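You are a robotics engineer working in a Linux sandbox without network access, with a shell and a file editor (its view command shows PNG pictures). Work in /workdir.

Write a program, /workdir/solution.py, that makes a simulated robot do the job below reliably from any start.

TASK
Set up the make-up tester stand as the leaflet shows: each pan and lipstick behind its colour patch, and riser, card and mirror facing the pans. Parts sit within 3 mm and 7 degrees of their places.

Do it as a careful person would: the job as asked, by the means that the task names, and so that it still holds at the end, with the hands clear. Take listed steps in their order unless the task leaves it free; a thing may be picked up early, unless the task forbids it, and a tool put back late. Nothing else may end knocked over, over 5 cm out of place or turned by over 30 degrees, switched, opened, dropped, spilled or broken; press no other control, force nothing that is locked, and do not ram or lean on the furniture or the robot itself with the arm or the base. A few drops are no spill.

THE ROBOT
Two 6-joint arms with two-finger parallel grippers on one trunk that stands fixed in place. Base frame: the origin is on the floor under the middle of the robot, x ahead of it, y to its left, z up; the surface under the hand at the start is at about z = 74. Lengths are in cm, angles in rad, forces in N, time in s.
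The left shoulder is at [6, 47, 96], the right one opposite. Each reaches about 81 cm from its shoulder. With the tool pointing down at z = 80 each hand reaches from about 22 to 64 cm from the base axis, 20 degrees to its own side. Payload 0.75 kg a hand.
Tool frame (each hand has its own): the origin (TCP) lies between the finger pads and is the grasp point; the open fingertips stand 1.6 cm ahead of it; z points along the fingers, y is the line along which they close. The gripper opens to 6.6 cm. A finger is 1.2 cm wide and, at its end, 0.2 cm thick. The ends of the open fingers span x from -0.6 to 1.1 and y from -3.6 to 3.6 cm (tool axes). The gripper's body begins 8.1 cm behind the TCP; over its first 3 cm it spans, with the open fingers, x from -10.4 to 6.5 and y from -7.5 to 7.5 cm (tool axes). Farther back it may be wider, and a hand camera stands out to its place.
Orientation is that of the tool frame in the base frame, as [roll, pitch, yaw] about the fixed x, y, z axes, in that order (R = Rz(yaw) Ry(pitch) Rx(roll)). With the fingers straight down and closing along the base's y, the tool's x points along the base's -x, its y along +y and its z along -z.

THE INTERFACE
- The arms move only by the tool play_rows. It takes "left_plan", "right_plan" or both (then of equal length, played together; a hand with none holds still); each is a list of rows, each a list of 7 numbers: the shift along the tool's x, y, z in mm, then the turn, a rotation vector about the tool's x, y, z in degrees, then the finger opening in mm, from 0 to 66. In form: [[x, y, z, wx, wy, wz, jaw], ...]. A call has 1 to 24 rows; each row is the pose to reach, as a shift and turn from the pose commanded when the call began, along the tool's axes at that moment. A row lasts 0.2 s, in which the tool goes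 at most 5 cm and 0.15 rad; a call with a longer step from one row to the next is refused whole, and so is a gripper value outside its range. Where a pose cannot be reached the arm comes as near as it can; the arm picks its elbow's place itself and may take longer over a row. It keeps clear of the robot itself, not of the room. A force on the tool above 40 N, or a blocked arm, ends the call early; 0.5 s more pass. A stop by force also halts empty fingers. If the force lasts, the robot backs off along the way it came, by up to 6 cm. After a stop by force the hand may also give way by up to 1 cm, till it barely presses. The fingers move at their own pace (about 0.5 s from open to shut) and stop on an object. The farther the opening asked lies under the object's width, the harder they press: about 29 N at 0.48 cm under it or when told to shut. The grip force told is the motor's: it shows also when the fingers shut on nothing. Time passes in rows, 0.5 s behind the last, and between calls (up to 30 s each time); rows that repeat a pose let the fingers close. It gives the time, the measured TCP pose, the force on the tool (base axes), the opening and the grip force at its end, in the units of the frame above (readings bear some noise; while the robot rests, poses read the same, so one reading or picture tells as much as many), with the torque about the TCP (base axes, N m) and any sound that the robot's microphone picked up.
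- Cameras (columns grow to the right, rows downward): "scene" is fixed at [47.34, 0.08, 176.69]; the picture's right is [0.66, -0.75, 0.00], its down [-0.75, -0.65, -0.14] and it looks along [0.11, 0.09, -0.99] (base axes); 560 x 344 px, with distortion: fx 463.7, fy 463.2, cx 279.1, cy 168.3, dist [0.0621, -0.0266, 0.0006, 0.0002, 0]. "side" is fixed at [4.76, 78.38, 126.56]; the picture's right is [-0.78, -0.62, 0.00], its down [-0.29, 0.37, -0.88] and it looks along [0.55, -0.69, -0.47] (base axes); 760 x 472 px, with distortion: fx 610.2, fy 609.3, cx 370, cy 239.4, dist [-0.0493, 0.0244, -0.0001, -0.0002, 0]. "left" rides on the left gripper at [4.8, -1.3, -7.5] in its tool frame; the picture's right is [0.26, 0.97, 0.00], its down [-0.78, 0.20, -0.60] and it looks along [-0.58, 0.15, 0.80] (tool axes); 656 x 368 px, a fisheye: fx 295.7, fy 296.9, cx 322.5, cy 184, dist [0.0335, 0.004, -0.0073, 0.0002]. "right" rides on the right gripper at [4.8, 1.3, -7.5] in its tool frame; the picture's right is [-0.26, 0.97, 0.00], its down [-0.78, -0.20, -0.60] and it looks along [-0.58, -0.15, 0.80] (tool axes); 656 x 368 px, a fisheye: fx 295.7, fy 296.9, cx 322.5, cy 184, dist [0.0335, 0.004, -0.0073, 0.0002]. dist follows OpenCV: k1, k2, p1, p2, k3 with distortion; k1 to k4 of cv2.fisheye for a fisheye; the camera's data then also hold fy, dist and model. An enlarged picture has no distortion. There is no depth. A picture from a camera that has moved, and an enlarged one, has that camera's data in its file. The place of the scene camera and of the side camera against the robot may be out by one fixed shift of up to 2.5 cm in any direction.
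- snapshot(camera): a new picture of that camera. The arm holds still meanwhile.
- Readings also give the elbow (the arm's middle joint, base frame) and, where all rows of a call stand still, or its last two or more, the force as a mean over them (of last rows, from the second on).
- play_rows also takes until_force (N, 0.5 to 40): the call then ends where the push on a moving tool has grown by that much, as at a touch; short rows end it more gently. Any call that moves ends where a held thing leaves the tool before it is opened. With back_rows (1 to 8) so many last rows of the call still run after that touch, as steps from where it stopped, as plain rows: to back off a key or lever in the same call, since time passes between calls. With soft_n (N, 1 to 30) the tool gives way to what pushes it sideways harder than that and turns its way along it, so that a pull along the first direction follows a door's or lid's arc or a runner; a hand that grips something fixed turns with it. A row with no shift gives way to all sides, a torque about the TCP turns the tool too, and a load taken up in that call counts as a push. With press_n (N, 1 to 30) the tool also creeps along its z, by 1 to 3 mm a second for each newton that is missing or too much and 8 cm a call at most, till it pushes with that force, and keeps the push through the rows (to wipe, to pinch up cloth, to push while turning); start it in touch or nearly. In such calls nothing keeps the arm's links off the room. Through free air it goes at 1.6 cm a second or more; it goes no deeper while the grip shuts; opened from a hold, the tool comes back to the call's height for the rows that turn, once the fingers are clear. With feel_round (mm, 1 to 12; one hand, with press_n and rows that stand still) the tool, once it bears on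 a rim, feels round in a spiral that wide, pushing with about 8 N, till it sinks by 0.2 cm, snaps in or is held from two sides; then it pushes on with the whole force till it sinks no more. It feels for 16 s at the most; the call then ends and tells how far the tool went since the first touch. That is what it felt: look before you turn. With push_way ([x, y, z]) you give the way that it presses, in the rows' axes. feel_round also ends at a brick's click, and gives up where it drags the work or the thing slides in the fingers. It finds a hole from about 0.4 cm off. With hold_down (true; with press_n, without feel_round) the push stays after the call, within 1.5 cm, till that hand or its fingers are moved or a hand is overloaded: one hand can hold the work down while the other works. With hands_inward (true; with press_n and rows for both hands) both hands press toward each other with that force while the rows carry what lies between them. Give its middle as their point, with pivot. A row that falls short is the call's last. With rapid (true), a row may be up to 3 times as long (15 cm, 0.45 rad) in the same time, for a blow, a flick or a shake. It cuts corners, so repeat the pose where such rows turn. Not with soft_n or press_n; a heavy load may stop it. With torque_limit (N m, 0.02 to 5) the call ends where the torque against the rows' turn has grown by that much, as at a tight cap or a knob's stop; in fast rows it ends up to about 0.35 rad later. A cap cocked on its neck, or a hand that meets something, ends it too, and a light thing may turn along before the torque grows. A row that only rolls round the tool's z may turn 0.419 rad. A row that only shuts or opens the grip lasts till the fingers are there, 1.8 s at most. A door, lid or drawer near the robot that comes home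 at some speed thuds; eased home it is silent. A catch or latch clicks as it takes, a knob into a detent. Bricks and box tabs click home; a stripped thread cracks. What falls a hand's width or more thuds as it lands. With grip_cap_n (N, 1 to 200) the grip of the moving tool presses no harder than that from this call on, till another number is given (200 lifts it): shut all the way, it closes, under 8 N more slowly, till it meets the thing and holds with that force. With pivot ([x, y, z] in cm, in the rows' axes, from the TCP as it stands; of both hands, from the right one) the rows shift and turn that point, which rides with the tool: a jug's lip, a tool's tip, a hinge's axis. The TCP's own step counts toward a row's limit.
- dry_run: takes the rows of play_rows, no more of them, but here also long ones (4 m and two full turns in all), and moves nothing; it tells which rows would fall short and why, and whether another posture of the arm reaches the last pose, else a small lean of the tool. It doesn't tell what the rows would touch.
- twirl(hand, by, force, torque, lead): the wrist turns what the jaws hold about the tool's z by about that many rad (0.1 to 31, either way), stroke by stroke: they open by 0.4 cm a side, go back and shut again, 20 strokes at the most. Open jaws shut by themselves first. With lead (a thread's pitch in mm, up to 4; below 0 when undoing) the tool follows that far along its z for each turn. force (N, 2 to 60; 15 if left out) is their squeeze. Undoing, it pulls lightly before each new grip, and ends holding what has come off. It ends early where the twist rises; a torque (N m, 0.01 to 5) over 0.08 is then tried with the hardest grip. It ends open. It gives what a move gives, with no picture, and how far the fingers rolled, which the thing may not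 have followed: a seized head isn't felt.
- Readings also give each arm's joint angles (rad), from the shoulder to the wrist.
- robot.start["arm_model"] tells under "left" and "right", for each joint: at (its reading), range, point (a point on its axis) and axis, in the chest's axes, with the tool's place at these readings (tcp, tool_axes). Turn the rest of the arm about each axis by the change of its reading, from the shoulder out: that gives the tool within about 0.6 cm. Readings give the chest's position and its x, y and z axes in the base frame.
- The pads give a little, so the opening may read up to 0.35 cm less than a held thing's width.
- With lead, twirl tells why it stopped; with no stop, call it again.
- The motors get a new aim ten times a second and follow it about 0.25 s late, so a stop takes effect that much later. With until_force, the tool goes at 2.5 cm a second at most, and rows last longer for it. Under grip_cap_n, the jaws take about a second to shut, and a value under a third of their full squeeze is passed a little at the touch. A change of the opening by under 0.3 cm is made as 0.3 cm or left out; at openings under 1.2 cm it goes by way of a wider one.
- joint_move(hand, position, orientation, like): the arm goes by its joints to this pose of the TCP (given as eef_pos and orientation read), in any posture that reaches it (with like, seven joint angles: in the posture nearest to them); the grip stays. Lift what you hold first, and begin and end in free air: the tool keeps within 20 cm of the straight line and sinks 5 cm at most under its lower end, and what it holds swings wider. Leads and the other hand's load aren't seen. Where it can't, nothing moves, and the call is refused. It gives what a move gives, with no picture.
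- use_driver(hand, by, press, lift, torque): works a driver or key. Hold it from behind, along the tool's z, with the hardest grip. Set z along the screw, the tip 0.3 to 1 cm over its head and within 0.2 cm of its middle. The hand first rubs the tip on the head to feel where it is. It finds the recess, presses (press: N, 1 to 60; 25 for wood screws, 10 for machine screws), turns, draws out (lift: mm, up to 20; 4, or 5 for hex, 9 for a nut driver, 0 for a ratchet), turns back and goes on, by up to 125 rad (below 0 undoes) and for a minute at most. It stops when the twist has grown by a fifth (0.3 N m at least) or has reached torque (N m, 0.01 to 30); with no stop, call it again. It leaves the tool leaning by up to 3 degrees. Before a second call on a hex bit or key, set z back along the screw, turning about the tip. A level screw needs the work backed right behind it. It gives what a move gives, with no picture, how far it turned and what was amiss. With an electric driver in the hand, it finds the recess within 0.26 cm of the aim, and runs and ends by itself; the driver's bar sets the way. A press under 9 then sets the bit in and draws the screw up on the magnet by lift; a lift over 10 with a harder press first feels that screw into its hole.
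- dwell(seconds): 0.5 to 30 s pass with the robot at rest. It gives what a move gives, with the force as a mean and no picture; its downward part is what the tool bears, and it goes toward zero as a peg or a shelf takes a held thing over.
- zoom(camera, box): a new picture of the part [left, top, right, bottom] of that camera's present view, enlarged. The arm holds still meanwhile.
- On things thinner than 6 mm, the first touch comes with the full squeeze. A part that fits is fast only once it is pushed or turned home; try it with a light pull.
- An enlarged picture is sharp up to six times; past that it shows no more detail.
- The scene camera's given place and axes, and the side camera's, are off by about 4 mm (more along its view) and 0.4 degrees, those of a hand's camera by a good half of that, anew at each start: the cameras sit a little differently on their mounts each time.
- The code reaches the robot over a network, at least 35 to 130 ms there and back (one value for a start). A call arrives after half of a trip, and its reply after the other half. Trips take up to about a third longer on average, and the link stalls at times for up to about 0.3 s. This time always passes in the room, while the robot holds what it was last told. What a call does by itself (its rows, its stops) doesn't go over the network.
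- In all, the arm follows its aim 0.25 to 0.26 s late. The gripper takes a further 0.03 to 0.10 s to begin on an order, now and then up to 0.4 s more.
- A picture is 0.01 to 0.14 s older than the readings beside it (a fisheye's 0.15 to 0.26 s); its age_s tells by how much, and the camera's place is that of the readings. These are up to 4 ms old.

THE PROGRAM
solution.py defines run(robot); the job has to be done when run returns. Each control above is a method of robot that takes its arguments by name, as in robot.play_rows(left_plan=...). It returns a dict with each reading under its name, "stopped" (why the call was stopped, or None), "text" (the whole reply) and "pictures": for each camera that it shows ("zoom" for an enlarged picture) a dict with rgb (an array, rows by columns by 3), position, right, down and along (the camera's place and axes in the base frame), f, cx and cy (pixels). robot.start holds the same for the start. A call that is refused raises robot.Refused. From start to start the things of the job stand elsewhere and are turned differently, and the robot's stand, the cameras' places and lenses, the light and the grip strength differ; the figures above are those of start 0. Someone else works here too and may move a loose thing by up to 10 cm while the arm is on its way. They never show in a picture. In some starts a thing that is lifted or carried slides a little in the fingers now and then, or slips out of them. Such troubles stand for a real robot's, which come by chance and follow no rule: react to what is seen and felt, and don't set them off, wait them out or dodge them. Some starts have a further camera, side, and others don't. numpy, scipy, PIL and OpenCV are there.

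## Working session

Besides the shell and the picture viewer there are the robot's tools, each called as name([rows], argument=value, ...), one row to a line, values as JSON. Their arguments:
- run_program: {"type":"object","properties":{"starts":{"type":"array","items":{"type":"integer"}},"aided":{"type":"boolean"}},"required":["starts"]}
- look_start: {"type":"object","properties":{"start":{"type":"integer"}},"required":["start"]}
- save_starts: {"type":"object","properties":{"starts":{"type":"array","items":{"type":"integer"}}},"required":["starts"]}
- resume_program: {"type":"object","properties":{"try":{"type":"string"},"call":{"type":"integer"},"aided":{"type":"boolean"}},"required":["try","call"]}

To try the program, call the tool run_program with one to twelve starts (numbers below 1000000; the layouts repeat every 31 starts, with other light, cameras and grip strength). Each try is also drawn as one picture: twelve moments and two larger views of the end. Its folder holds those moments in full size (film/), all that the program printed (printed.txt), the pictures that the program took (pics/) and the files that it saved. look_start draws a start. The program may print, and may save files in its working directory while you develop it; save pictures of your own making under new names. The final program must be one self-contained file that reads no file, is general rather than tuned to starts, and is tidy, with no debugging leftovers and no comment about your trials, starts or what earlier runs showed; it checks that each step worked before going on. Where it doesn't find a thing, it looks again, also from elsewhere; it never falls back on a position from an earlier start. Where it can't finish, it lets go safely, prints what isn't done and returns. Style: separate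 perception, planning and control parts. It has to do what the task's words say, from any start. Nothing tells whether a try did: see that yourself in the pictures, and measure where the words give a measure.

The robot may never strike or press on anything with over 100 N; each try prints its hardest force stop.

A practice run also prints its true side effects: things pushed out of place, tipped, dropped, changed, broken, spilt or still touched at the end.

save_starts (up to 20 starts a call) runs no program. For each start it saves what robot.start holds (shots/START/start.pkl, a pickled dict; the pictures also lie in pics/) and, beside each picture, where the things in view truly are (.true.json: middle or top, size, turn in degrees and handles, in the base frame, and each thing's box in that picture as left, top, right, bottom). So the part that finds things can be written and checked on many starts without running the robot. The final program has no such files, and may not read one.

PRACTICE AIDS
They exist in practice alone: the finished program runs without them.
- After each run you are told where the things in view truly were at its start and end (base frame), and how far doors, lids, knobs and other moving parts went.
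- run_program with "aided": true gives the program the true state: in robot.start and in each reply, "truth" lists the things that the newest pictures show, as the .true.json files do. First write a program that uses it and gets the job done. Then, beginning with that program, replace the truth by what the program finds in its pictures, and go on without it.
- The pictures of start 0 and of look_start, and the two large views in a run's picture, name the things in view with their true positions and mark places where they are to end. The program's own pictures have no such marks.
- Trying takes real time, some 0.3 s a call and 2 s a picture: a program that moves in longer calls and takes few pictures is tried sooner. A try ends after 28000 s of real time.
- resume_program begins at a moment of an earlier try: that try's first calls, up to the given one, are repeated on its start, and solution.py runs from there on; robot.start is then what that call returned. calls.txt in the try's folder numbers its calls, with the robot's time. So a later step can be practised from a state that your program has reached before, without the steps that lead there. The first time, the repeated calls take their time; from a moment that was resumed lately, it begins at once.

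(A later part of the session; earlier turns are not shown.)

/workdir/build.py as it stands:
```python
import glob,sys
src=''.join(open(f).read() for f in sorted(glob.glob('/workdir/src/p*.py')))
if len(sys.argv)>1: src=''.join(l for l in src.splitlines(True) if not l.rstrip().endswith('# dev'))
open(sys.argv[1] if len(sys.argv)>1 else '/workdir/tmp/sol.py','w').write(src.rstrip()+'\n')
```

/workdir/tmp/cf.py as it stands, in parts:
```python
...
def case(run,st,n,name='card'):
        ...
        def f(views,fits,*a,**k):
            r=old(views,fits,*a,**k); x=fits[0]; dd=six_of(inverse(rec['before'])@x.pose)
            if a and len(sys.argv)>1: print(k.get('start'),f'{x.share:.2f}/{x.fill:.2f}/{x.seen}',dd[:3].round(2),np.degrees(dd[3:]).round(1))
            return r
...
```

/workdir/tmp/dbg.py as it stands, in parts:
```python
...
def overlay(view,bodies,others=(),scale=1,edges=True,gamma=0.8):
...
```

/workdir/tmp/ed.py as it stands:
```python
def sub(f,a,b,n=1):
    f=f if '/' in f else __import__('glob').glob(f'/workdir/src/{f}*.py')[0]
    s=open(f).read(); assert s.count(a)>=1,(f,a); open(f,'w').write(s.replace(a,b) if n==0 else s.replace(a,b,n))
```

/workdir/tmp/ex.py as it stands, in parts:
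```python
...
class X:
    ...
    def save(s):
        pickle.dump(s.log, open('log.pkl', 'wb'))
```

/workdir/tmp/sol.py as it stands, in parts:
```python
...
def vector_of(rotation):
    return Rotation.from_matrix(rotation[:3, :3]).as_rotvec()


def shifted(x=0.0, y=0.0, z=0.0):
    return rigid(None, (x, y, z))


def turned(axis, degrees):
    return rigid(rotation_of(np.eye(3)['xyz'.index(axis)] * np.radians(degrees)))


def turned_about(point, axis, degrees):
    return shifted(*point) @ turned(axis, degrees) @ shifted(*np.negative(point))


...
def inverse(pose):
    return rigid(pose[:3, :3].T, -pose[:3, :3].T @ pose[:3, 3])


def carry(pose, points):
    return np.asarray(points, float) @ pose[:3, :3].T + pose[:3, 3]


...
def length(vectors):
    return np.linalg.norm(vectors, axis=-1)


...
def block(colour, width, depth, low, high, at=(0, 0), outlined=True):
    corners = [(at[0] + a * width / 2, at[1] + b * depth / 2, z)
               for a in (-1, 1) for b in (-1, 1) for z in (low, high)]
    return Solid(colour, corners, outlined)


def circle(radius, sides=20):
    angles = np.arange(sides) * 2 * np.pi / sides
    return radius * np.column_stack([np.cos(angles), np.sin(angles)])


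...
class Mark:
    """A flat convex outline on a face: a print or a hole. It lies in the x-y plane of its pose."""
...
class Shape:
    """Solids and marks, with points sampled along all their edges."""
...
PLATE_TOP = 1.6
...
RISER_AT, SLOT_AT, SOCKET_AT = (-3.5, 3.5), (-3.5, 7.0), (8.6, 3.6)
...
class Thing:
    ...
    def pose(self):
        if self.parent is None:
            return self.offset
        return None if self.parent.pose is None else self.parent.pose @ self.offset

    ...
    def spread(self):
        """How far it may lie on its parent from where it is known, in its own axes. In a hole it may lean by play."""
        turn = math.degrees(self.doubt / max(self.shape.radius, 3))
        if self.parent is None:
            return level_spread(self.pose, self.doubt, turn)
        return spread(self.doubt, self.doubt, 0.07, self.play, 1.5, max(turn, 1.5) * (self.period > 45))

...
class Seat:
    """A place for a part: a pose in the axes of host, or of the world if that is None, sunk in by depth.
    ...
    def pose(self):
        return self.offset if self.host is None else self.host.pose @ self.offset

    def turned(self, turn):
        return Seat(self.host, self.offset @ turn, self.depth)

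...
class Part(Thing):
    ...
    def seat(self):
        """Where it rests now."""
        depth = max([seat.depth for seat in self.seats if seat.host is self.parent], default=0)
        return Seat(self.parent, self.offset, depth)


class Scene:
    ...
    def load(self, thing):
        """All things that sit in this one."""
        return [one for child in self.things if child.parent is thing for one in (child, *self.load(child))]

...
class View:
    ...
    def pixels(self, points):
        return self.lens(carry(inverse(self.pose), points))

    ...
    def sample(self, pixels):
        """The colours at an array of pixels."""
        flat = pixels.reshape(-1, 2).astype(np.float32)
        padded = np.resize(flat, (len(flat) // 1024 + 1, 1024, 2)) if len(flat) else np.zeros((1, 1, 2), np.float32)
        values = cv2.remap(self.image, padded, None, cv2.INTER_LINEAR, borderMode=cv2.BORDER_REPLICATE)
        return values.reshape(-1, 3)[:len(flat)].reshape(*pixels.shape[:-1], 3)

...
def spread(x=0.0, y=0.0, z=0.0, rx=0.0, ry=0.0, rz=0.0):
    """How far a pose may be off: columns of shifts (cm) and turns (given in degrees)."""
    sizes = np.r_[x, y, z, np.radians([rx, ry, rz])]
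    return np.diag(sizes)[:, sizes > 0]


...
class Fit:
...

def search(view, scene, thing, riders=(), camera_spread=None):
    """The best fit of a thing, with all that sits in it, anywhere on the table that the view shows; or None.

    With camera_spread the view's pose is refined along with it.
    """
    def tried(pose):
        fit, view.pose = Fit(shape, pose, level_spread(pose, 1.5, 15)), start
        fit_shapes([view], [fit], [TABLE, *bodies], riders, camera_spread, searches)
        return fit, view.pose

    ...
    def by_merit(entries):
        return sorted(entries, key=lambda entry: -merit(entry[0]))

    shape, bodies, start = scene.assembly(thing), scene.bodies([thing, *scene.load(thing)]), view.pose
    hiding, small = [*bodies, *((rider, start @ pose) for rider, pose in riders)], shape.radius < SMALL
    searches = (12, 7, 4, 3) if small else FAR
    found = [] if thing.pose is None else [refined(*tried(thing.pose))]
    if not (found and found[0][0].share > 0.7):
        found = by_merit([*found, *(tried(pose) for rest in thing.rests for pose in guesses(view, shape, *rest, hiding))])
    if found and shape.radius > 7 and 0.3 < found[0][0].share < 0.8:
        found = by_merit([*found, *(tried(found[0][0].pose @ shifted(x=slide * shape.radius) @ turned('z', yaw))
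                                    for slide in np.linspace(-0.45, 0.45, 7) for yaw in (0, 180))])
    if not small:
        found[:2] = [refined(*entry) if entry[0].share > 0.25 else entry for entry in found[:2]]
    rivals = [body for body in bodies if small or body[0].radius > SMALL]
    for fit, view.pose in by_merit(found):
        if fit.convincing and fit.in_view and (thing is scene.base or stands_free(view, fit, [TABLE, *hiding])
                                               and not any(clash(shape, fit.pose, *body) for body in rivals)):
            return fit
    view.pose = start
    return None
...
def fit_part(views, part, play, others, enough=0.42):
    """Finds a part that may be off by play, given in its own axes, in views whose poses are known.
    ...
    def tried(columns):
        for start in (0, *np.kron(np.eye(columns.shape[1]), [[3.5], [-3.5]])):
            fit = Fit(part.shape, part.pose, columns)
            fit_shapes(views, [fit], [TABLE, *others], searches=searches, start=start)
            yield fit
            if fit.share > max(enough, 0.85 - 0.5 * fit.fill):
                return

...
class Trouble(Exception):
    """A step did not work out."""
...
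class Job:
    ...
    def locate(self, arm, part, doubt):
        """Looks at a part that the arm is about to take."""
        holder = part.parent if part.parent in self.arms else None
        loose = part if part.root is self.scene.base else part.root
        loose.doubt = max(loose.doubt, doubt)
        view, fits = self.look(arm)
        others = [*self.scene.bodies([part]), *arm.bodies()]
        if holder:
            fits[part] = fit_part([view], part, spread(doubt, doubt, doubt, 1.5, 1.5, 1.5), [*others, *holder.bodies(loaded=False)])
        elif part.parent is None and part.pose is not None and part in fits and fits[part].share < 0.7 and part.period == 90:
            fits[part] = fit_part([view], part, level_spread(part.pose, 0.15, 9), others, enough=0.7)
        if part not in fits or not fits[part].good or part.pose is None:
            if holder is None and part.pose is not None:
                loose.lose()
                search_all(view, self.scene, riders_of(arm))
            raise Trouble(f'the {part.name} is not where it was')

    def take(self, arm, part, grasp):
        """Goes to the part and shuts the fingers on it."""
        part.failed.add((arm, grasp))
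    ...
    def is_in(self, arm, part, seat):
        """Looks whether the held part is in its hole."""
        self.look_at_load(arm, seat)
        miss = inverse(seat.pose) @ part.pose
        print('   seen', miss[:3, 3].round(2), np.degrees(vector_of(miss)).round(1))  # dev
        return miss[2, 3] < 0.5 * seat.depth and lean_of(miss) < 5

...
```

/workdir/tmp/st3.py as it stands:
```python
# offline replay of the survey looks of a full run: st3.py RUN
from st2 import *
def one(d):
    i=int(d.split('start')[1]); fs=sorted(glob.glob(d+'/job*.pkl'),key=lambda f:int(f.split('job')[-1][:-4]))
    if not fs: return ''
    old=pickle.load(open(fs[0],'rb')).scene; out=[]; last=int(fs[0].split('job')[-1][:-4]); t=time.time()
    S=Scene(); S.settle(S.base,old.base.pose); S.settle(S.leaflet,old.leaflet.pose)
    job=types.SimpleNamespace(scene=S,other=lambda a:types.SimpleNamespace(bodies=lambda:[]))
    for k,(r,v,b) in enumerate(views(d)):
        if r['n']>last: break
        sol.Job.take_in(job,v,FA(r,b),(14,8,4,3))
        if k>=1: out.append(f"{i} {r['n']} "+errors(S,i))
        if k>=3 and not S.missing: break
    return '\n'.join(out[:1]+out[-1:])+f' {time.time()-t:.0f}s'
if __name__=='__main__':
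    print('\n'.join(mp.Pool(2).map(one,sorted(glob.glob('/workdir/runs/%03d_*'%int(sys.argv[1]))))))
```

```bash
cd /workdir && head -c 900 shots/0/pics/000_scene.true.json; echo; cat shots/*/pics/*.true.json | grep -o '"name": "[^"]*"' | sort | uniq -c
```

```text
{"time_s": 0.0, "things": [{"name": "white tester base", "centre": [54.0, 14.5, 76.1], "size": [24.0, 16.4, 4.2], "yaw": -94.0, "tilt": 0, "foot_top_z": [74.0, 78.2], "box": [183, 108, 312, 238]}, {"name": "black lipstick riser", "centre": [39.1, 9.6, 75.4], "size": [16.0, 3.4, 2.8], "yaw": -94.0, "tilt": 0, "foot_top_z": [74.0, 76.8], "box": [185, 206, 250, 271]}, {"name": "blue eyeshadow pan", "centre": [39.6, 33.1, 74.7], "size": [2.7, 2.7, 1.5], "yaw": -70.0, "tilt": 0, "foot_top_z": [74.0, 75.5], "box": [131, 163, 148, 173]}, {"name": "grey eyeshadow pan", "centre": [40.9, 28.2, 74.7], "size": [2.7, 2.7, 1.5], "yaw": -74.0, "tilt": 0, "foot_top_z": [74.0, 75.5], "box": [152, 167, 170, 184]}, {"name": "brown eyeshadow pan", "centre": [48.6, 30.8, 74.7], "size": [2.7, 2.7, 1.5], "yaw": -81.0, "tilt": 0, "foot_top_z": [74.0, 75.5], "box": [167, 133, 185, 150]}, {"name": "pink eyeshadow
    160 "name": "big blusher brush"
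    160 "name": "black lipstick riser"
    160 "name": "blue eyeshadow pan"
    160 "name": "brown eyeshadow pan"
    160 "name": "gold eyeshadow pan"
    160 "name": "green eyeshadow pan"
    160 "name": "grey eyeshadow pan"
    160 "name": "orange eyeshadow pan"
    160 "name": "orange tester lipstick"
    160 "name": "pink eyeshadow pan"
    160 "name": "pink tester lipstick"
    160 "name": "purple eyeshadow pan"
    160 "name": "purple tester lipstick"
    160 "name": "red tester lipstick"
    160 "name": "slim eyeshadow brush"
    160 "name": "white tester base"
```

```bash
cd /workdir && cat > tmp/t.py <<'E'
from cf import *
ims=[]
for n in (102,141):
    vs,p,play,oth,rec,tool=case(26,71,n); f=fit_part(vs,p,play,oth)
    for v in vs[::-1][:2 if n==102 else 0]:
        im=Image.fromarray(overlay(v,[(p.shape,f.pose)]+[o for o in oth[4:] if o[0].radius>7],[TABLE,*oth[:4]],scale=1.0)); print(im.size, v.focal, v.pose[:3,3].round(1)); ims.append(np.asarray(im))
    L=load('runs/026_start71/looks.pkl'); c={r['n']:r for r in L if 'cam' in r}
    for k in rec['ns']:
        F=c[k]['fits']; B=F['base'][0]; print(k,'riser in base',(inverse(B)@F['riser'][0])[:3,3].round(2),np.degrees(vector_of(inverse(B)@F['riser'][0])).round(1),F['riser'][1:],'cam in base',carry(inverse(B),c[k]['cam'][:3,3]).round(1))
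H=max(i.shape[0] for i in ims); Image.fromarray(np.hstack([np.pad(i,((0,H-i.shape[0]),(0,0),(0,0))) for i in ims])).save('tmp/m.png')
E
python3 tmp/t.py
```

```text
(656, 656) 628.5 [44.5  5.7 88.9]
(656, 656) 299.8 [64.2 25.  97.8]
102 riser in base [-3.5   3.54  1.6 ] [-1.1 -0.1 -0.1] (58, np.float64(0.9827586037455414), np.float64(0.5758775653261127)) cam in base [-10.1   5.8  23.8]
103 riser in base [-3.49  3.5   1.64] [-1.  -0.2  0. ] (282, np.float64(0.7304964513102963), np.float64(0.8557539621988932)) cam in base [  9.6 -13.5  14.9]
141 riser in base [-3.5   3.53  1.59] [-1.  -0.2 -0.1] (61, np.float64(0.9999999836065577), np.float64(0.4064259749192458)) cam in base [-8.7  6.  24. ]
142 riser in base [-3.5   3.48  1.65] [-1.  -0.3 -0.1] (282, np.float64(0.7234042527538856), np.float64(0.8584954579671223)) cam in base [  9.5 -13.6  14.4]
```

View /workdir/tmp/m.png

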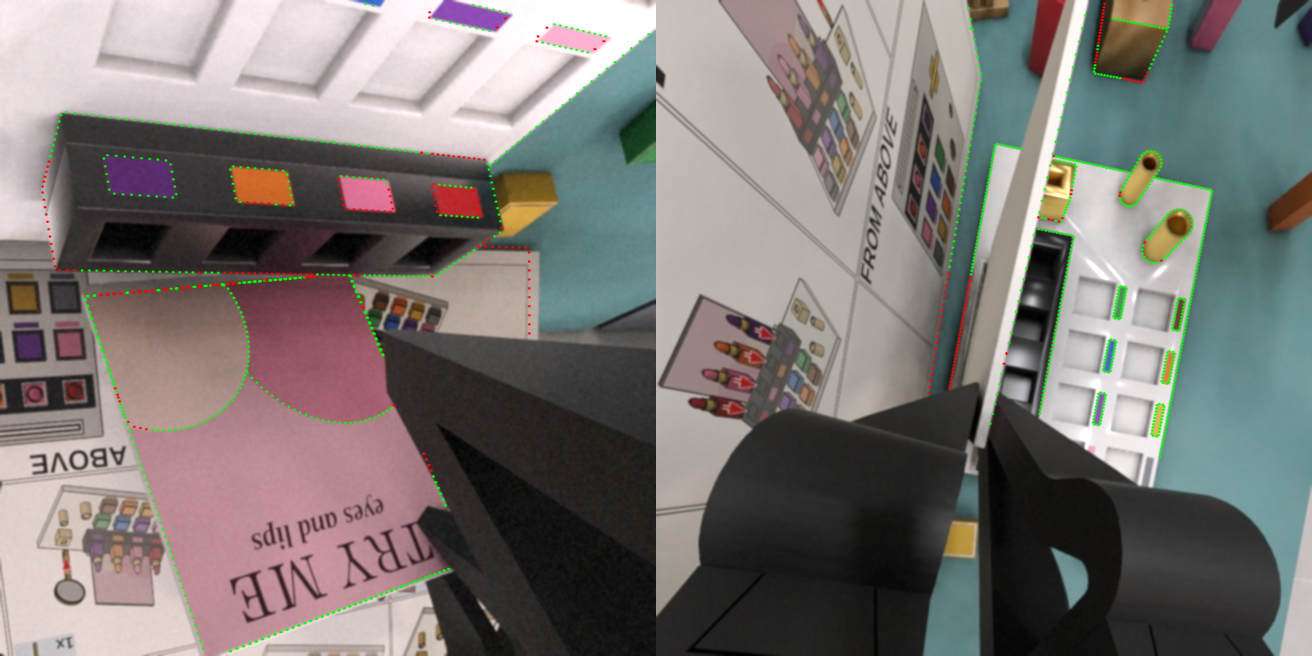

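```bash
cd /workdir && cat > tmp/t.py <<'E'
from cf import *
ims=[]
for a in ((26,79,91),(26,71,94),(26,71,151)):
    vs,p,play,oth,rec,tool=case(*a)
    if a[2]==151: p.put(rec['pose']); play=spread(.2,.1,.2,2,2,2)
    f=fit_part(vs,p,play,oth); v=vs[1]; s=30
    X,Z=np.meshgrid(np.arange(-7,7,1/s),np.arange(14,-1.2,-1/s)); P=carry(f.pose,np.stack([X,0*X-.15,Z],-1).reshape(-1,3))
    im=v.sample(v.pixels(P)).reshape(*X.shape,3); im=np.uint8(255*np.clip(im/np.percentile(im,99),0,1)**1.5).copy()
    for x in (-6,6):
        for z in (-.4,0,13,6): cv2.circle(im,(int((x+7)*s),int((14-z)*s)),1,(255,0,0),-1)
    for z in (-.4,0,13): cv2.circle(im,(7*s,int((14-z)*s)),1,(0,0,255),-1)
    ims.append(im)
Image.fromarray(np.hstack(ims)).save('tmp/m.png')
E
python3 tmp/t.py
```

```text
(no output)
```

View /workdir/tmp/m.png

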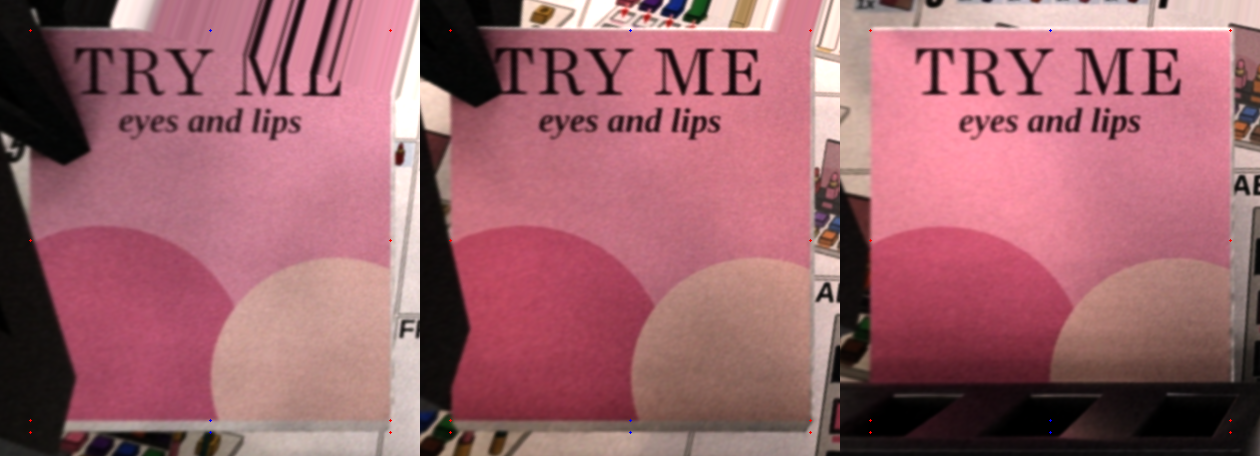

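```bash
cd /workdir && grep -H "left card" runs/02[3-6]*/log.txt | cut -c6-120; cat > tmp/e.py <<'E'
from ed import sub
sub('p20','''    return Shape([block('white', 12, 0.3, 0, 13)],
                 [Mark(colour, 'white', outline, shifted(y=-0.155) @ turned('x', 90)) for colour, outline in prints])''','''    return Shape([block('white', 12, 0.3, 0, 13.4)],
                 [Mark(colour, 'white', outline, shifted(0, -0.155, 0.4) @ turned('x', 90)) for colour, outline in prints])''')
sub('p25',"(11.1 - z) / 10","(11.5 - z) / 10")
sub('p25',"for z in (11.1, 8.6)","for z in (11.5, 9.0)")
sub('p25',"turned_about((0, -2 * np.sign(self.lean), -1),","turned_about((0, -2 * np.sign(self.lean), -0.6),")
sub('p25',"""Seat(base, shifted(*SLOT_AT, 2.0), 1.0),
                    Seat(foot, shifted(0, 0, 1.0), 1.4))""","""Seat(base, shifted(*SLOT_AT, PLATE_TOP), 1.4),
                    Seat(foot, shifted(0, 0, 0.6), 1.8))""")
sub('p50',"seat.pose @ shifted(0.3 * side, 0, 0.35)","seat.pose @ shifted(0.3 * side, 0, seat.depth - 0.65)")
sub('p70',"""        return height < min(max(0.25, 0.45 * seat.depth), 0.5) and (not (part.stand and seat.depth) or self.is_in(arm, part, seat))""",
"""        sunk = height < np.clip(0.45 * seat.depth, 0.25, 0.5) + seat.slant / 40
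        return sunk and (not (part.stand and seat.depth) or self.is_in(arm, part, seat))""")
E
python3 tmp/e.py && python3 build.py && cat tmp/pl.py
```

```text
023_start44/log.txt:   left card [0.   0.02 0.15] [-1.1 -0.1  0.2] 0.56 0.94 / 0.58 0.94
023_start44/log.txt:   left card [-0.01  0.07  0.15] [-0.3 -0.4 -0.2] 0.39 0.75 / 0.40 0.75
023_start87/log.txt:   left card [ 0.03  0.09 -0.03] [-1.3 -0.2 -0.1] 0.71 0.98 / 0.47 0.98
023_start87/log.txt:   left card [ 0.14 -0.    0.11] [-1.7 -0.6 -0.1] 0.61 1.00 / 0.60 1.00
024_start63/log.txt:   left card [0.04 0.02 0.19] [ 3.4 -0.4 -0.1] 0.85 0.93 / 0.84 0.92
024_start63/log.txt:   left card [0.07 0.12 0.15] [ 3.8 -0.4 -0.3] 0.59 0.78 / 0.58 0.77
024_start68/log.txt:   left card [ 0.02 -0.01  0.21] [ 1.6 -0.2 -0.2] 0.63 0.90 / 0.64 0.90
024_start68/log.txt:   left card [0.02 0.05 0.17] [ 1.8 -0.2 -0.2] 0.50 0.81 / 0.50 0.81
026_start71/log.txt:   left card [-0.    0.07  0.19] [-2.6 -0.2 -0.1] 0.53 0.92 / 0.33 0.77
026_start71/log.txt:   left card [0.02 0.03 0.15] [-3.1 -0.1  0.4] 0.36 0.71 / 0.36 0.72
026_start79/log.txt:   left card [-0.   -0.01 -0.  ] [ 2.7 -0.2 10.1] 0.29 0.80 / 0.00 0.45
026_start79/log.txt:   left card [ 0.01 -0.   -0.08] [ 3.8 13.5  1.5] 0.14 0.63 / 0.01 0.58
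# offline planning of all layouts: python3 tmp/pl.py part-name-filter [layouts]
from off import *
import multiprocessing as mp
F=pickle.load(open('/workdir/tmp/feet.pkl','rb'))
class OA(sol.Arm):
    def __init__(s,st,name):
        s.name=name; s.chain=Chain(st['arm_model'][name],st['chest position']); s.read(st)
        s.calibration=Calibration(s.chain,s.joints); s.load=s.grasp=None; s.jaw=6.6
        s.mount=inverse(s.chain.tool(s.joints))@camera_pose(st['pictures'][name])
def world(i):
    T=truth(i); S=Scene()
    for t in S.things:
        if t.parent is None and tname(t.name) in T: S.settle(t,tpose(T[tname(t.name)]))
    b=T['big blusher brush']; S.settle(S.things[2],tpose(b)@shifted(5.5,0,0)); bx,by=S.base.pose[:2,3]
    L=[r for r in F[i] if r[0]=='leaflet' and r[3]>0.85]
    S.settle(S.leaflet,L[0][2] if L else standing(66.8 if bx>53.3 else 61.8,by+3,-90))
    f=sorted([r for r in F[i] if r[0]=='foot' and r[3]>0.3],key=lambda r:-r[5])
    p=f[0][2] if f else standing(bx+13,-15,-80)
    S.settle(S.things[3],standing(p[0,3],p[1,3],wrapped(yaw_of(p)+90,180)-90))
    return S
def desc(s):
    g=s.grasp; z=g.pose[:3,2]; tip=carry(g.pose,FINGERTIP)
    return f"{s.arm.name[0]}({tip[0]:.0f},{tip[2]:.0f} t{180-lean_of(g.pose):.0f}{' L%d'%g.lean if g.lean else ''} c{s.cost:.1f})"
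def one(i):
    S=world(i); st=pickle.load(open(f'/workdir/shots/{i}/start.pkl','rb')); arms=[OA(st,n) for n in('left','right')]; out=[]
    for p in S.parts:
        if any(k in p.name for k in sys.argv[1].split(',')):
            for _ in range(2):
                t=time.time(); c,steps=plan(S,p,arms)
                out.append(f"{short(p.name)} {c:.1f} "+(' '.join(desc(s) for s in steps[:2])+(f' M{steps[2].cost:.1f}' if len(steps)>2 else '') if steps else 'NONE')+f' {time.time()-t:.0f}s')
                if not steps or steps[1].seat.host is not None: break
                p.put(steps[1].seat.pose)
        p.put(p.home.pose,p.home.host); p.seated=p.home
    return f'{i}: '+' | '.join(out)
if __name__=='__main__':
    print('\n'.join(mp.Pool(2).map(one,[int(a) for a in sys.argv[2:]] or range(31),1)))
```

```bash
cd /workdir && cat > tmp/e.py <<'E'
from ed import sub
sub('p25',"Seat(base, shifted(*SLOT_AT, PLATE_TOP), 1.4),","Seat(base, shifted(*SLOT_AT, 1.75), 1.25),")
E
python3 tmp/e.py && python3 build.py && (time python3 tmp/pl.py card) 2>&1 | cut -c1-100; (python3 tmp/st3.py 23; python3 tmp/st3.py 24) 2>&1 | cut -c1-200
```

```text
0: card 2.1 r(4,12 t45 c0.4) l(0,12 t45 c0.3) M0.1 2s
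1: card 2.3 r(4,12 t45 c0.0) l(0,12 t45 c1.0) M0.1 1s
2: card 4.4 r(4,12 t15 L28 c0.2) l(0,12 t45 c0.0) M0.9 1s
3: card 1.0 r(2,12 t30 c0.0) l(-2,12 t30 c0.0) M0.1 2s
4: card 3.1 r(4,12 t60 c0.5) l(0,12 t45 c1.1) M0.2 1s
5: card 4.3 r(4,12 t30 L28 c0.1) l(0,12 t30 c0.4) M0.2 2s
6: card 2.1 r(0,12 t45 c0.2) l(-4,12 t45 c0.5) M0.1 2s
7: card 1.0 r(2,12 t30 c0.0) l(-2,12 t30 c0.0) M0.1 2s
8: card 4.8 r(4,12 t45 L14 c0.4) l(0,12 t45 c1.7) M0.1 1s
9: card 7.1 r(4,12 t15 L42 c0.2) l(0,12 t45 c1.7) M0.9 1s
10: card 2.9 r(4,12 t30 L14 c0.1) l(0,12 t45 c0.2) M0.1 1s
11: card 5.5 r(4,12 t15 L21 c0.1) l(-2,12 t30 c0.7) M1.1 2s
12: card 2.9 r(4,12 t30 L14 c0.1) l(0,12 t30 c0.2) M0.2 2s
13: card 4.0 r(0,12 t45 L7 c0.5) l(-4,12 t15 c0.4) M0.9 2s
14: card 1.4 r(0,12 t45 c0.0) l(-2,12 t30 c0.0) M0.5 2s
15: card 3.2 r(2,12 t30 L21 c0.2) l(-2,12 t30 c0.1) M0.1 1s
16: card 1.8 r(0,12 t45 c0.1) l(-4,12 t45 c0.3) M0.1 1s
17: card 2.1 r(4,12 t30 c0.0) l(0,12 t45 c0.9) M0.1 2s
18: card 4.8 r(0,12 t15 L35 c0.1) l(-4,12 t45 c0.0) M0.9 2s
19: card 2.4 r(2,12 t45 c0.1) l(-2,12 t30 c1.1) M0.1 1s
20: card 4.9 r(4,12 t30 L35 c0.2) l(0,12 t30 c0.8) M0.2 1s
21: card 4.1 r(4,12 t45 L21 c0.3) l(0,12 t45 c0.6) M0.1 1s
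22: card 6.6 r(4,12 t0 L35 c0.2) l(-4,12 t45 c1.3) M0.8 1s
23: card 4.5 r(4,12 t30 L14 c0.4) l(0,12 t45 c1.4) M0.1 1s
24: card 3.5 r(4,12 t30 L21 c0.4) l(0,12 t45 c0.0) M0.1 2s
25: card 3.2 r(2,12 t60 c0.0) l(0,12 t0 c0.0) M2.5 3s
26: card 5.7 r(4,12 t15 L35 c0.1) l(-4,12 t15 c0.1) M1.5 2s
27: card 1.2 r(4,12 t45 c0.1) l(0,12 t30 c0.0) M0.1 2s
28: card 5.7 r(4,12 t30 L35 c0.2) l(0,12 t45 c1.3) M0.1 1s
29: card 5.2 r(0,12 t30 L35 c0.2) l(-4,12 t30 c1.1) M0.2 1s
30: card 3.4 r(4,12 t30 L21 c0.2) l(0,12 t45 c0.1) M0.1 1s

real	0m29.150s
user	0m57.349s
sys	0m0.280s
44 13 holder:-- foot:-- riser e0.0 purpleL:-- orangeL:-- roseL:--
44 27 riser e0.0 [card 59.1,-18.4,-69 e0.0] orangeL:0.3cm/9 [mirror 49.2,-19.0,-93 e0.0] 26s
87 13 holder:-- foot:-- greenP:-- pinkP:-- riser e0.0 roseL:--
87 53 riser e0.0 [card 58.5,-17.9,-97 e0.0] orangeL:-- [mirror 51.4,-19.6,-91 e0.0] 30s
63 13 holder:-- riser:0.0cm/179 riser e0.0 [card 69.9,-14.3,-124 e0.0] roseL:--
63 29 riser:0.1cm/179 riser e0.0 [card 69.7,-14.2,-124 e0.0] [mirror 56.8,-19.0,-82 e0.0] 21s
68 13 holder:-- foot:-- greyP:-- riser:0.1cm/-179 riser e0.0 orangeL:-- redL:--
68 20 riser:0.1cm/-179 riser e0.0 [card 65.8,-18.4,-101 e0.0] [mirror 58.0,-19.1,-93 e0.0] 24s
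71 12 holder:-- foot:-- brownP:39.8cm/-17 greyP:-- riser e0.0 purpleL:-- orangeL:-- roseL:--
71 23 riser e0.0 [card 70.5,-13.7,-74 e0.0] redL:0.1cm/-44 [mirror 56.6,-20.1,-89 e0.0] 26s
74 13 holder:-- riser e0.0 [card 62.8,-11.4,-117 e0.0] orangeL:-- roseL:--
74 18 riser e0.0 [card 62.9,-11.2,-116 e0.0] [mirror 49.6,-20.0,-106 e0.0] 14s
```

```bash
cd /workdir && cat > tmp/e.py <<'E'
from ed import sub
sub('p35','''    if found and shape.radius > 7 and 0.3 < found[0][0].share < 0.8:
        found = by_merit([*found, *(tried(found[0][0].pose @ shifted(x=slide * shape.radius) @ turned('z', yaw))
                                    for slide in np.linspace(-0.45, 0.45, 7) for yaw in (0, 180))])
''','''    if found and 0.3 < found[0][0].share < 0.8:
        found = by_merit([*found, *(tried(found[0][0].pose @ step) for step in mix_ups(shape, thing.period))])
''')
sub('p35','''def search(view, scene, thing,''','''def mix_ups(shape, period):
    """Steps to the poses that a fit is apt to confuse: slid along or reversed for a long shape, turned a little for a square one."""
    if shape.radius > 7:
        return [shifted(x=slide * shape.radius) @ turned('z', yaw) for slide in np.linspace(-0.45, 0.45, 7) for yaw in (0, 180)]
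    return [turned('z', yaw) for yaw in (30, 60) if period == 90]


def search(view, scene, thing,''')
sub('p70','''        holder = part.parent if part.parent in self.arms else None
''','''        holder, known = part.parent if part.parent in self.arms else None, part.pose
''')
sub('p70','''            raise Trouble(f'the {part.name} is not where it was')
''','''            raise Trouble(f'the {part.name} is not where it was')
        if holder is None and length(vector_of(inverse(known) @ part.pose)) > 0.25:
            raise Trouble(f'the {part.name} is not turned as it was')
''')
E
python3 tmp/e.py && python3 build.py && python3 tmp/st3.py 24 2>&1 | cut -c1-200; cp tmp/short.py solution.py; echo '{"*":{"parts":["riser","card"]}}' > tmp/short.json
```

```text
63 13 holder:-- riser:0.0cm/179 riser e0.0 [card 69.9,-14.3,-124 e0.0] purpleL:0.4cm/28 roseL:--
63 24 riser:0.1cm/179 riser e0.0 [card 69.9,-14.4,-124 e0.0] [mirror 56.9,-18.9,-82 e0.0] 18s
68 13 holder:-- foot:-- greyP:-- riser:0.1cm/-179 riser e0.0 orangeL:-- redL:--
68 20 riser:0.1cm/-179 riser e0.0 [card 65.8,-18.4,-101 e0.0] [mirror 58.0,-19.1,-93 e0.0] 23s
71 12 holder:-- foot:-- brownP:39.8cm/-17 greyP:-- riser e0.0 purpleL:-- orangeL:-- roseL:--
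71 23 riser e0.0 [card 70.5,-13.7,-74 e0.0] redL:0.1cm/-44 [mirror 56.6,-20.1,-89 e0.0] 28s
74 13 holder:-- riser e0.0 [card 62.8,-11.4,-117 e0.0] orangeL:-- roseL:--
74 18 riser e0.0 [card 62.9,-11.2,-116 e0.0] [mirror 49.6,-20.0,-106 e0.0] 15s
```

run_program(starts=[71,79,68,84])

```text
start 71: the program ran to its end; ended at 317 s after 132 calls; force stops 0; side effects: none; picture: runs/027_start71/film.png
truly, at the start (base frame, cm): white tester base middle [56.8, 13.0, 76.1], turned -91.0 degrees; black lipstick riser middle [41.2, 16.1, 75.4], turned -72.0 degrees; blue eyeshadow pan middle [39.8, 32.4, 74.7], turned -93.0 degrees; grey eyeshadow pan middle [51.5, 45.5, 74.7], turned -96.0 degrees; brown eyeshadow pan middle [45.3, 29.6, 74.7], turned -71.0 degrees; pink eyeshadow pan middle [40.1, 38.7, 74.7], turned -64.0 degrees; orange eyeshadow pan middle [51.4, 29.3, 74.7], turned -116.0 degrees; green eyeshadow pan middle [57.1, 32.8, 74.7], turned -76.0 degrees; gold eyeshadow pan middle [62.6, 29.8, 74.7], turned -85.0 degrees; purple eyeshadow pan middle [60.2, 43.4, 74.7], turned -176.0 degrees; orange tester lipstick middle [41.8, 0.9, 77.7], turned 14.0 degrees; purple tester lipstick middle [41.9, -13.7, 77.7], turned 34.0 degrees; red tester lipstick middle [62.2, -7.2, 77.7], turned -111.0 degrees; pink tester lipstick middle [50.4, -11.6, 77.7], turned -88.0 degrees; big blusher brush middle [56.4, -9.8, 80.9], turned -89.0 degrees; slim eyeshadow brush middle [56.5, -14.3, 80.7], turned -89.0 degrees
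truly, at the end (base frame, cm): white tester base middle [56.8, 13.0, 76.1], turned -91.0 degrees; black lipstick riser middle [60.4, 16.4, 77.0], turned -91.0 degrees; blue eyeshadow pan middle [39.8, 32.4, 74.7], turned -93.0 degrees; grey eyeshadow pan middle [51.5, 45.5, 74.7], turned -96.0 degrees; brown eyeshadow pan middle [45.3, 29.6, 74.7], turned -71.0 degrees; pink eyeshadow pan middle [40.1, 38.7, 74.7], turned -64.0 degrees; orange eyeshadow pan middle [51.4, 29.3, 74.7], turned -116.0 degrees; green eyeshadow pan middle [57.1, 32.8, 74.7], turned -76.0 degrees; gold eyeshadow pan middle [62.6, 29.8, 74.7], turned -85.0 degrees; purple eyeshadow pan middle [60.2, 43.4, 74.7], turned -176.0 degrees; orange tester lipstick middle [41.8, 0.9, 77.7], turned 14.0 degrees; purple tester lipstick middle [41.9, -13.7, 77.7], turned 34.0 degrees; red tester lipstick middle [62.2, -7.2, 77.7], turned -111.0 degrees; pink tester lipstick middle [50.4, -11.6, 77.7], turned -88.0 degrees; big blusher brush middle [56.4, -9.8, 80.9], turned -89.0 degrees; slim eyeshadow brush middle [56.5, -14.3, 80.7], turned -89.0 degrees
132 calls 365s undone []

start 79: the program ran to its end; ended at 316 s after 136 calls; force stops 0; side effects: none; picture: runs/027_start79/film.png
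truly, at the start (base frame, cm): white tester base middle [55.9, 14.1, 76.1], turned -91.0 degrees; black lipstick riser middle [41.2, 13.7, 75.4], turned -96.0 degrees; blue eyeshadow pan middle [39.9, 30.3, 74.7], turned -109.0 degrees; grey eyeshadow pan middle [54.9, 44.9, 74.7], turned -103.0 degrees; brown eyeshadow pan middle [48.0, 30.9, 74.7], turned -99.0 degrees; pink eyeshadow pan middle [48.4, 37.9, 74.7], turned -66.0 degrees; orange eyeshadow pan middle [54.9, 30.5, 74.7], turned -104.0 degrees; green eyeshadow pan middle [42.4, 35.7, 74.7], turned -109.0 degrees; gold eyeshadow pan middle [62.8, 29.7, 74.7], turned -100.0 degrees; purple eyeshadow pan middle [60.0, 38.6, 74.7], turned 71.0 degrees; orange tester lipstick middle [40.6, -6.5, 77.7], turned -77.0 degrees; purple tester lipstick middle [56.4, -3.1, 77.7], turned 26.0 degrees; red tester lipstick middle [44.6, -0.3, 77.7], turned -108.0 degrees; pink tester lipstick middle [61.7, -8.9, 77.7], turned -69.0 degrees; big blusher brush middle [54.7, -8.7, 80.9], turned -90.0 degrees; slim eyeshadow brush middle [54.7, -13.2, 80.7], turned -90.0 degrees
truly, at the end (base frame, cm): white tester base middle [55.9, 14.1, 76.1], turned -91.0 degrees; black lipstick riser middle [59.4, 17.5, 77.0], turned -91.0 degrees; blue eyeshadow pan middle [39.9, 30.3, 74.7], turned -109.0 degrees; grey eyeshadow pan middle [54.9, 44.9, 74.7], turned -103.0 degrees; brown eyeshadow pan middle [48.0, 30.9, 74.7], turned -99.0 degrees; pink eyeshadow pan middle [48.4, 37.9, 74.7], turned -66.0 degrees; orange eyeshadow pan middle [54.9, 30.5, 74.7], turned -104.0 degrees; green eyeshadow pan middle [42.4, 35.7, 74.7], turned -109.0 degrees; gold eyeshadow pan middle [62.8, 29.7, 74.7], turned -100.0 degrees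; purple eyeshadow pan middle [60.0, 38.6, 74.7], turned 71.0 degrees; orange tester lipstick middle [40.6, -6.5, 77.7], turned -77.0 degrees; purple tester lipstick middle [56.4, -3.1, 77.7], turned 26.0 degrees; red tester lipstick middle [44.6, -0.3, 77.7], turned -108.0 degrees; pink tester lipstick middle [61.7, -8.9, 77.7], turned -69.0 degrees; big blusher brush middle [54.7, -8.7, 80.9], turned -90.0 degrees; slim eyeshadow brush middle [54.7, -13.2, 80.7], turned -90.0 degrees
136 calls 412s undone []

start 68: the program ran to its end; ended at 271 s after 122 calls; force stops 0; side effects: none; picture: runs/027_start68/film.png
truly, at the start (base frame, cm): white tester base middle [55.6, 12.8, 76.1], turned -91.0 degrees; black lipstick riser middle [39.3, 18.9, 75.4], turned -93.0 degrees; blue eyeshadow pan middle [44.8, 28.4, 74.7], turned -97.0 degrees; grey eyeshadow pan middle [50.9, 45.5, 74.7], turned -99.0 degrees; brown eyeshadow pan middle [50.1, 31.9, 74.7], turned -54.0 degrees; pink eyeshadow pan middle [45.5, 38.7, 74.7], turned -92.0 degrees; orange eyeshadow pan middle [57.5, 28.7, 74.7], turned -89.0 degrees; green eyeshadow pan middle [54.4, 39.4, 74.7], turned 31.0 degrees; gold eyeshadow pan middle [62.4, 29.6, 74.7], turned -91.0 degrees; purple eyeshadow pan middle [69.1, 40.5, 74.7], turned -101.0 degrees; orange tester lipstick middle [41.4, 3.9, 77.7], turned -55.0 degrees; purple tester lipstick middle [39.9, -11.8, 77.7], turned -132.0 degrees; red tester lipstick middle [52.9, -11.4, 77.7], turned -77.0 degrees; pink tester lipstick middle [46.4, -12.5, 77.7], turned -69.0 degrees; big blusher brush middle [58.4, -8.9, 80.9], turned -93.0 degrees; slim eyeshadow brush middle [58.1, -13.4, 80.7], turned -93.0 degrees
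truly, at the end (base frame, cm): white tester base middle [55.6, 12.8, 76.1], turned -91.0 degrees; black lipstick riser middle [59.2, 16.1, 77.0], turned -92.0 degrees; blue eyeshadow pan middle [44.8, 28.4, 74.7], turned -97.0 degrees; grey eyeshadow pan middle [50.9, 45.5, 74.7], turned -99.0 degrees; brown eyeshadow pan middle [50.1, 31.9, 74.7], turned -54.0 degrees; pink eyeshadow pan middle [45.5, 38.7, 74.7], turned -92.0 degrees; orange eyeshadow pan middle [57.5, 28.7, 74.7], turned -89.0 degrees; green eyeshadow pan middle [54.4, 39.4, 74.7], turned 31.0 degrees; gold eyeshadow pan middle [62.4, 29.6, 74.7], turned -91.0 degrees; purple eyeshadow pan middle [69.1, 40.5, 74.7], turned -101.0 degrees; orange tester lipstick middle [41.4, 3.9, 77.7], turned -55.0 degrees; purple tester lipstick middle [39.9, -11.8, 77.7], turned -132.0 degrees; red tester lipstick middle [52.9, -11.4, 77.7], turned -77.0 degrees; pink tester lipstick middle [46.4, -12.5, 77.7], turned -69.0 degrees; big blusher brush middle [58.4, -8.9, 80.9], turned -93.0 degrees; slim eyeshadow brush middle [58.1, -13.4, 80.7], turned -93.0 degrees
122 calls 328s undone []

start 84: the program ran to its end; ended at 298 s after 129 calls; force stops 0; side effects: none; picture: runs/027_start84/film.png
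truly, at the start (base frame, cm): white tester base middle [57.0, 13.8, 76.1], turned -90.0 degrees; black lipstick riser middle [41.4, 10.3, 75.4], turned -79.0 degrees; blue eyeshadow pan middle [42.4, 30.9, 74.7], turned -94.0 degrees; grey eyeshadow pan middle [41.6, 41.2, 74.7], turned -103.0 degrees; brown eyeshadow pan middle [42.5, 25.7, 74.7], turned -43.0 degrees; pink eyeshadow pan middle [48.8, 29.8, 74.7], turned -84.0 degrees; orange eyeshadow pan middle [57.4, 29.3, 74.7], turned -99.0 degrees; green eyeshadow pan middle [57.3, 38.9, 74.7], turned -66.0 degrees; gold eyeshadow pan middle [62.0, 30.0, 74.7], turned -92.0 degrees; purple eyeshadow pan middle [67.0, 42.1, 74.7], turned -64.0 degrees; orange tester lipstick middle [40.9, -7.4, 77.7], turned 6.0 degrees; purple tester lipstick middle [50.9, -16.5, 77.7], turned 7.0 degrees; red tester lipstick middle [45.9, -7.6, 77.7], turned -95.0 degrees; pink tester lipstick middle [41.6, -3.2, 77.7], turned -76.0 degrees; big blusher brush middle [58.6, -9.0, 80.9], turned -103.0 degrees; slim eyeshadow brush middle [57.6, -13.4, 80.7], turned -103.0 degrees
truly, at the end (base frame, cm): white tester base middle [57.0, 13.8, 76.1], turned -90.0 degrees; black lipstick riser middle [60.4, 17.3, 77.0], turned -90.0 degrees; blue eyeshadow pan middle [42.4, 30.9, 74.7], turned -94.0 degrees; grey eyeshadow pan middle [41.6, 41.2, 74.7], turned -103.0 degrees; brown eyeshadow pan middle [42.5, 25.7, 74.7], turned -43.0 degrees; pink eyeshadow pan middle [48.8, 29.8, 74.7], turned -84.0 degrees; orange eyeshadow pan middle [57.4, 29.3, 74.7], turned -99.0 degrees; green eyeshadow pan middle [57.3, 38.9, 74.7], turned -66.0 degrees; gold eyeshadow pan middle [62.0, 30.0, 74.7], turned -92.0 degrees; purple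 eyeshadow pan middle [67.0, 42.1, 74.7], turned -64.0 degrees; orange tester lipstick middle [40.9, -7.4, 77.7], turned 6.0 degrees; purple tester lipstick middle [50.9, -16.5, 77.7], turned 7.0 degrees; red tester lipstick middle [45.9, -7.6, 77.7], turned -95.0 degrees; pink tester lipstick middle [41.6, -3.2, 77.7], turned -76.0 degrees; big blusher brush middle [58.6, -9.0, 80.9], turned -103.0 degrees; slim eyeshadow brush middle [57.6, -13.4, 80.7], turned -103.0 degrees
129 calls 364s undone []
```

```bash
cd /workdir && for s in 71 79 68 84; do echo "--- $s"; sed -n '/== card/,$p' runs/027_start$s/log.txt | grep -v "^  look" | cut -c1-130; done
```

```text
--- 71
== card call 62
card cost 6.48 [('right', 15, 42, 0.3), ('left', 30, 0.0, 0.3)] (3, 6)
  part [77] 0.96/0.90/499 [ 0.18 -0.07 -0.12] [-0.5 -0.4  0.9]
  part [80] 0.60/1.00/52 [-0.01 -0.08 -0.  ] [ 0.1 -0.1 -0.6]
  part [82] 0.57/0.99/47 [ 0.   -0.02  0.  ] [ 0.1 -0.  -0.1]
  part [95, 96] 0.76/0.87/469 [ 0.04 -0.09  0.43] [-0.4  0.2 -0.2]
  part [100, 101] 0.65/0.83/461 [-0.05 -0.02 -0.02] [-0.1  0.1  0.1]
   miss [-0.04 -0.2   1.51] [-0.   0.1  0. ]
  part [106, 107] 0.69/0.85/450 [ 0.05 -0.    0.06] [-0.1 -0.   0.1]
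   miss [-0.03 -0.21  1.48] [-0.5 -0.   0. ]
  part [112, 113] 0.80/0.82/466 [ 0.01 -0.06  0.02] [-0.3 -0.  -0. ]
   miss [0.22 0.18 1.89] [ 0.1 -0.3 -0. ]
   sunk [-0.  -0.   0.7] [-0.01 -0.14  0.67]
   sunk [-0.   0.   0.7] [-0.07  0.04  0.66]
   sunk [-0.04  0.02 -0.15] [0.07 0.21 0.39]
  part [118, 119] 0.79/0.80/361 [ 0.01 -0.13  0.03] [-0.6 -0.1 -0.1]
   seen [0.07 0.14 0.4 ] [ 0.1 -0.5 -0. ]
  part [122, 123] 0.96/0.91/319 [-0.    0.02  0.  ] [0.1 0.  0. ]
   left card [0.04 0.09 0.06] [ 3.7 -0.4 -0.3] 0.96 0.91 / 0.96 0.91
  part [128, 131] 0.91/0.94/564 [0. 0. 0.] [ 0. -0. -0.]
   left riser [0.02 0.06 0.02] [-0.  -0.1 -0.1] 0.91 0.94 / 0.91 0.94
  part [128, 131] 0.65/0.72/748 [0. 0. 0.] [ 0. -0. -0.]
   left card [0.09 0.07 0.03] [ 3.7 -0.5 -0.3] 0.65 0.72 / 0.65 0.72
undone []
--- 79
== card call 67
card cost 2.12 [('right', 45, 0.0, 0.3), ('left', 30, 0.0, 0.3)] (3, 3)
  part [83] 0.91/0.98/453 [ 0.19 -0.02  0.06] [-0.6 -0.4  0.3]
  part [86] 0.31/0.95/52 [-0.01 -0.1   0.  ] [ 0.1 -0.  -0.3]
  part [88] 0.66/0.97/50 [-0.04 -0.01 -0.06] [ 0.  -0.1  0.1]
  part [98, 99] 0.78/0.97/466 [ 0.1  -0.13  0.47] [-0.6  0.3 -0.2]
  part [103, 104] 0.77/0.96/469 [ 0.06 -0.22 -0.13] [-0.9 -0.1 -0.2]
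   miss [ 0.08 -0.14  1.51] [-0.2 -0.1 -0.1]
  part [109, 110] 0.73/0.96/466 [ 0.02 -0.17  0.11] [-0.7 -0.  -0. ]
   miss [-0.08 -0.16  1.49] [0.  0.1 0.1]
  part [115, 116] 0.81/0.96/467 [ 0.03 -0.21  0.03] [-0.9 -0.1 -0. ]
   miss [-0.04  0.07  1.55] [-0.1 -0.1  0.1]
   sunk [0.  0.  0.7] [0.23 0.42 1.28]
   sunk [-0.17 -0.31  0.7 ] [0.17 0.11 1.3 ]
   sunk [-0.27 -0.42  0.7 ] [-0.2  -0.23  0.91]
   sunk [0.  0.  0.7] [ 0.06 -0.03  0.74]
   sunk [ 0.04 -0.02 -0.15] [0.14 0.03 0.05]
  part [122, 123] 0.79/0.95/355 [-0.01 -0.15  0.08] [-0.7  0.3  0.1]
   seen [0.16 0.08 0.13] [ 0.3 -0.1 -0.1]
  part [126, 127] 0.95/0.96/322 [0. 0. 0.] [ 0. -0.  0.]
   left card [0.14 0.06 0.11] [ 3.7 -0.3 -0.1] 0.95 0.96 / 0.94 0.96
  part [132, 135] 0.87/0.94/564 [ 0. -0.  0.] [0.1 0.  0. ]
   left riser [-0.02  0.03  0.03] [ 0.3 -0.1 -0.2] 0.87 0.94 / 0.88 0.94
  part [132, 135] 0.67/0.75/753 [0. 0. 0.] [ 0. -0. -0.]
   left card [0.07 0.08 0.02] [ 3.8 -0.4 -0.4] 0.67 0.75 / 0.67 0.75
undone []
--- 68
== card call 59
card cost 2.19 [('right', 45, 0.0, 0.3), ('left', 45, 0.0, 0.3)] (3, 0)
  part [73] 0.93/0.94/481 [ 0.16  0.02 -0.21] [-1.3 -0.5  0.4]
  part [76] 0.35/0.99/55 [ 0.06 -0.01 -0.08] [ 0.6  0.  -0.4]
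  part [78] 0.44/0.99/54 [ 0.04  0.03 -0.1 ] [-0.  -0.1 -0. ]
  part [80] 0.37/0.95/49 [0. 0. 0.] [-0.   0.   0.1]
  part [92, 93] 0.86/0.91/537 [-0.13 -0.15 -0.06] [-0.7 -0.2 -0.2]
  part [97, 98] 0.86/0.95/528 [ 0.09 -0.14  0.01] [-0.6  0.1 -0.1]
   miss [ 0.18 -0.11  1.7 ] [-0.1 -0.  -0.1]
  part [103, 104] 0.84/0.96/524 [ 0.01 -0.12  0.02] [-0.5  0.1 -0. ]
   miss [0.12 0.04 1.82] [ 0.2 -0.2 -0.3]
   sunk [-0.   0.   0.7] [-0.02 -0.1   0.73]
   sunk [0.  0.  0.7] [ 0.03 -0.02  0.76]
   sunk [ 0.02 -0.01 -0.15] [0.01 0.11 0.04]
  part [108, 109] 0.87/0.94/403 [ 0.02 -0.1   0.05] [-0.5  0.1 -0.1]
   seen [0.07 0.13 0.09] [ 0.4 -0.1 -0.2]
  part [112, 113] 0.78/0.93/408 [0.01 0.01 0.  ] [0.1 0.1 0.3]
   left card [0.02 0.07 0.06] [-0.4 -0.2 -0.9] 0.78 0.93 / 0.84 0.94
  part [118, 121] 0.91/0.93/564 [ 0. -0.  0.] [ 0.  0. -0.]
   left riser [0.03 0.04 0.03] [ 0.1 -0.  -0.1] 0.91 0.93 / 0.91 0.93
  part [118, 121] 0.77/0.79/753 [-0.  0.  0.] [ 0. -0. -0.]
   left card [0.03 0.08 0.01] [-0.1 -0.4 -0.4] 0.77 0.79 / 0.76 0.79
undone []
--- 84
== card call 72
card cost 5.5 [('right', 0, 35, 0.3), ('left', 45, 0.0, 0.3)] (3, 0)
  part [88] 0.89/1.00/174 [ 0.41  0.13 -0.64] [-0.1 -1.9 -0.8]
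  part [91] 0.68/1.00/57 [ 0.07 -0.23 -0.  ] [-0.1 -0.   0.5]
  part [93] 0.58/1.00/50 [0.01 0.05 0.01] [ 0.4  0.2 -0.3]
  part [105, 106] 0.90/0.95/496 [-0.74 -0.09 -0.43] [-0.5  2.6 -0.6]
  part [110, 111] 0.85/0.95/491 [ 0.02 -0.13  0.04] [-0.6 -0.1 -0.3]
   miss [0.1  0.12 1.99] [ 0.4 -0.3  0. ]
   sunk [ 0.  -0.   0.7] [ 0.09 -0.06  0.83]
   sunk [0.  0.  0.7] [-0.02  0.    0.74]
   sunk [-0.01  0.   -0.15] [0.   0.05 0.05]
  part [115, 116] 0.92/0.90/371 [ 0.02 -0.12 -0.  ] [-0.5 -0.1 -0.2]
   seen [0.02 0.07 0.05] [ 0.2 -0.1  0.1]
  part [119, 120] 0.94/0.97/367 [ 0. -0.  0.] [-0. -0.  0.]
   left card [0.02 0.01 0.03] [-0.5 -0.4 -0.2] 0.94 0.97 / 0.94 0.97
  part [125, 128] 0.82/0.96/564 [0. 0. 0.] [ 0.  0. -0.]
   left riser [0.   0.02 0.02] [ 0.  -0.1  0. ] 0.82 0.96 / 0.84 0.96
  part [125, 128] 0.70/0.82/757 [ 0.    0.01 -0.  ] [ 0. -0.  0.]
   left card [ 0.05  0.08 -0.01] [-0.2 -0.2  0.4] 0.70 0.82 / 0.72 0.82
undone []
```

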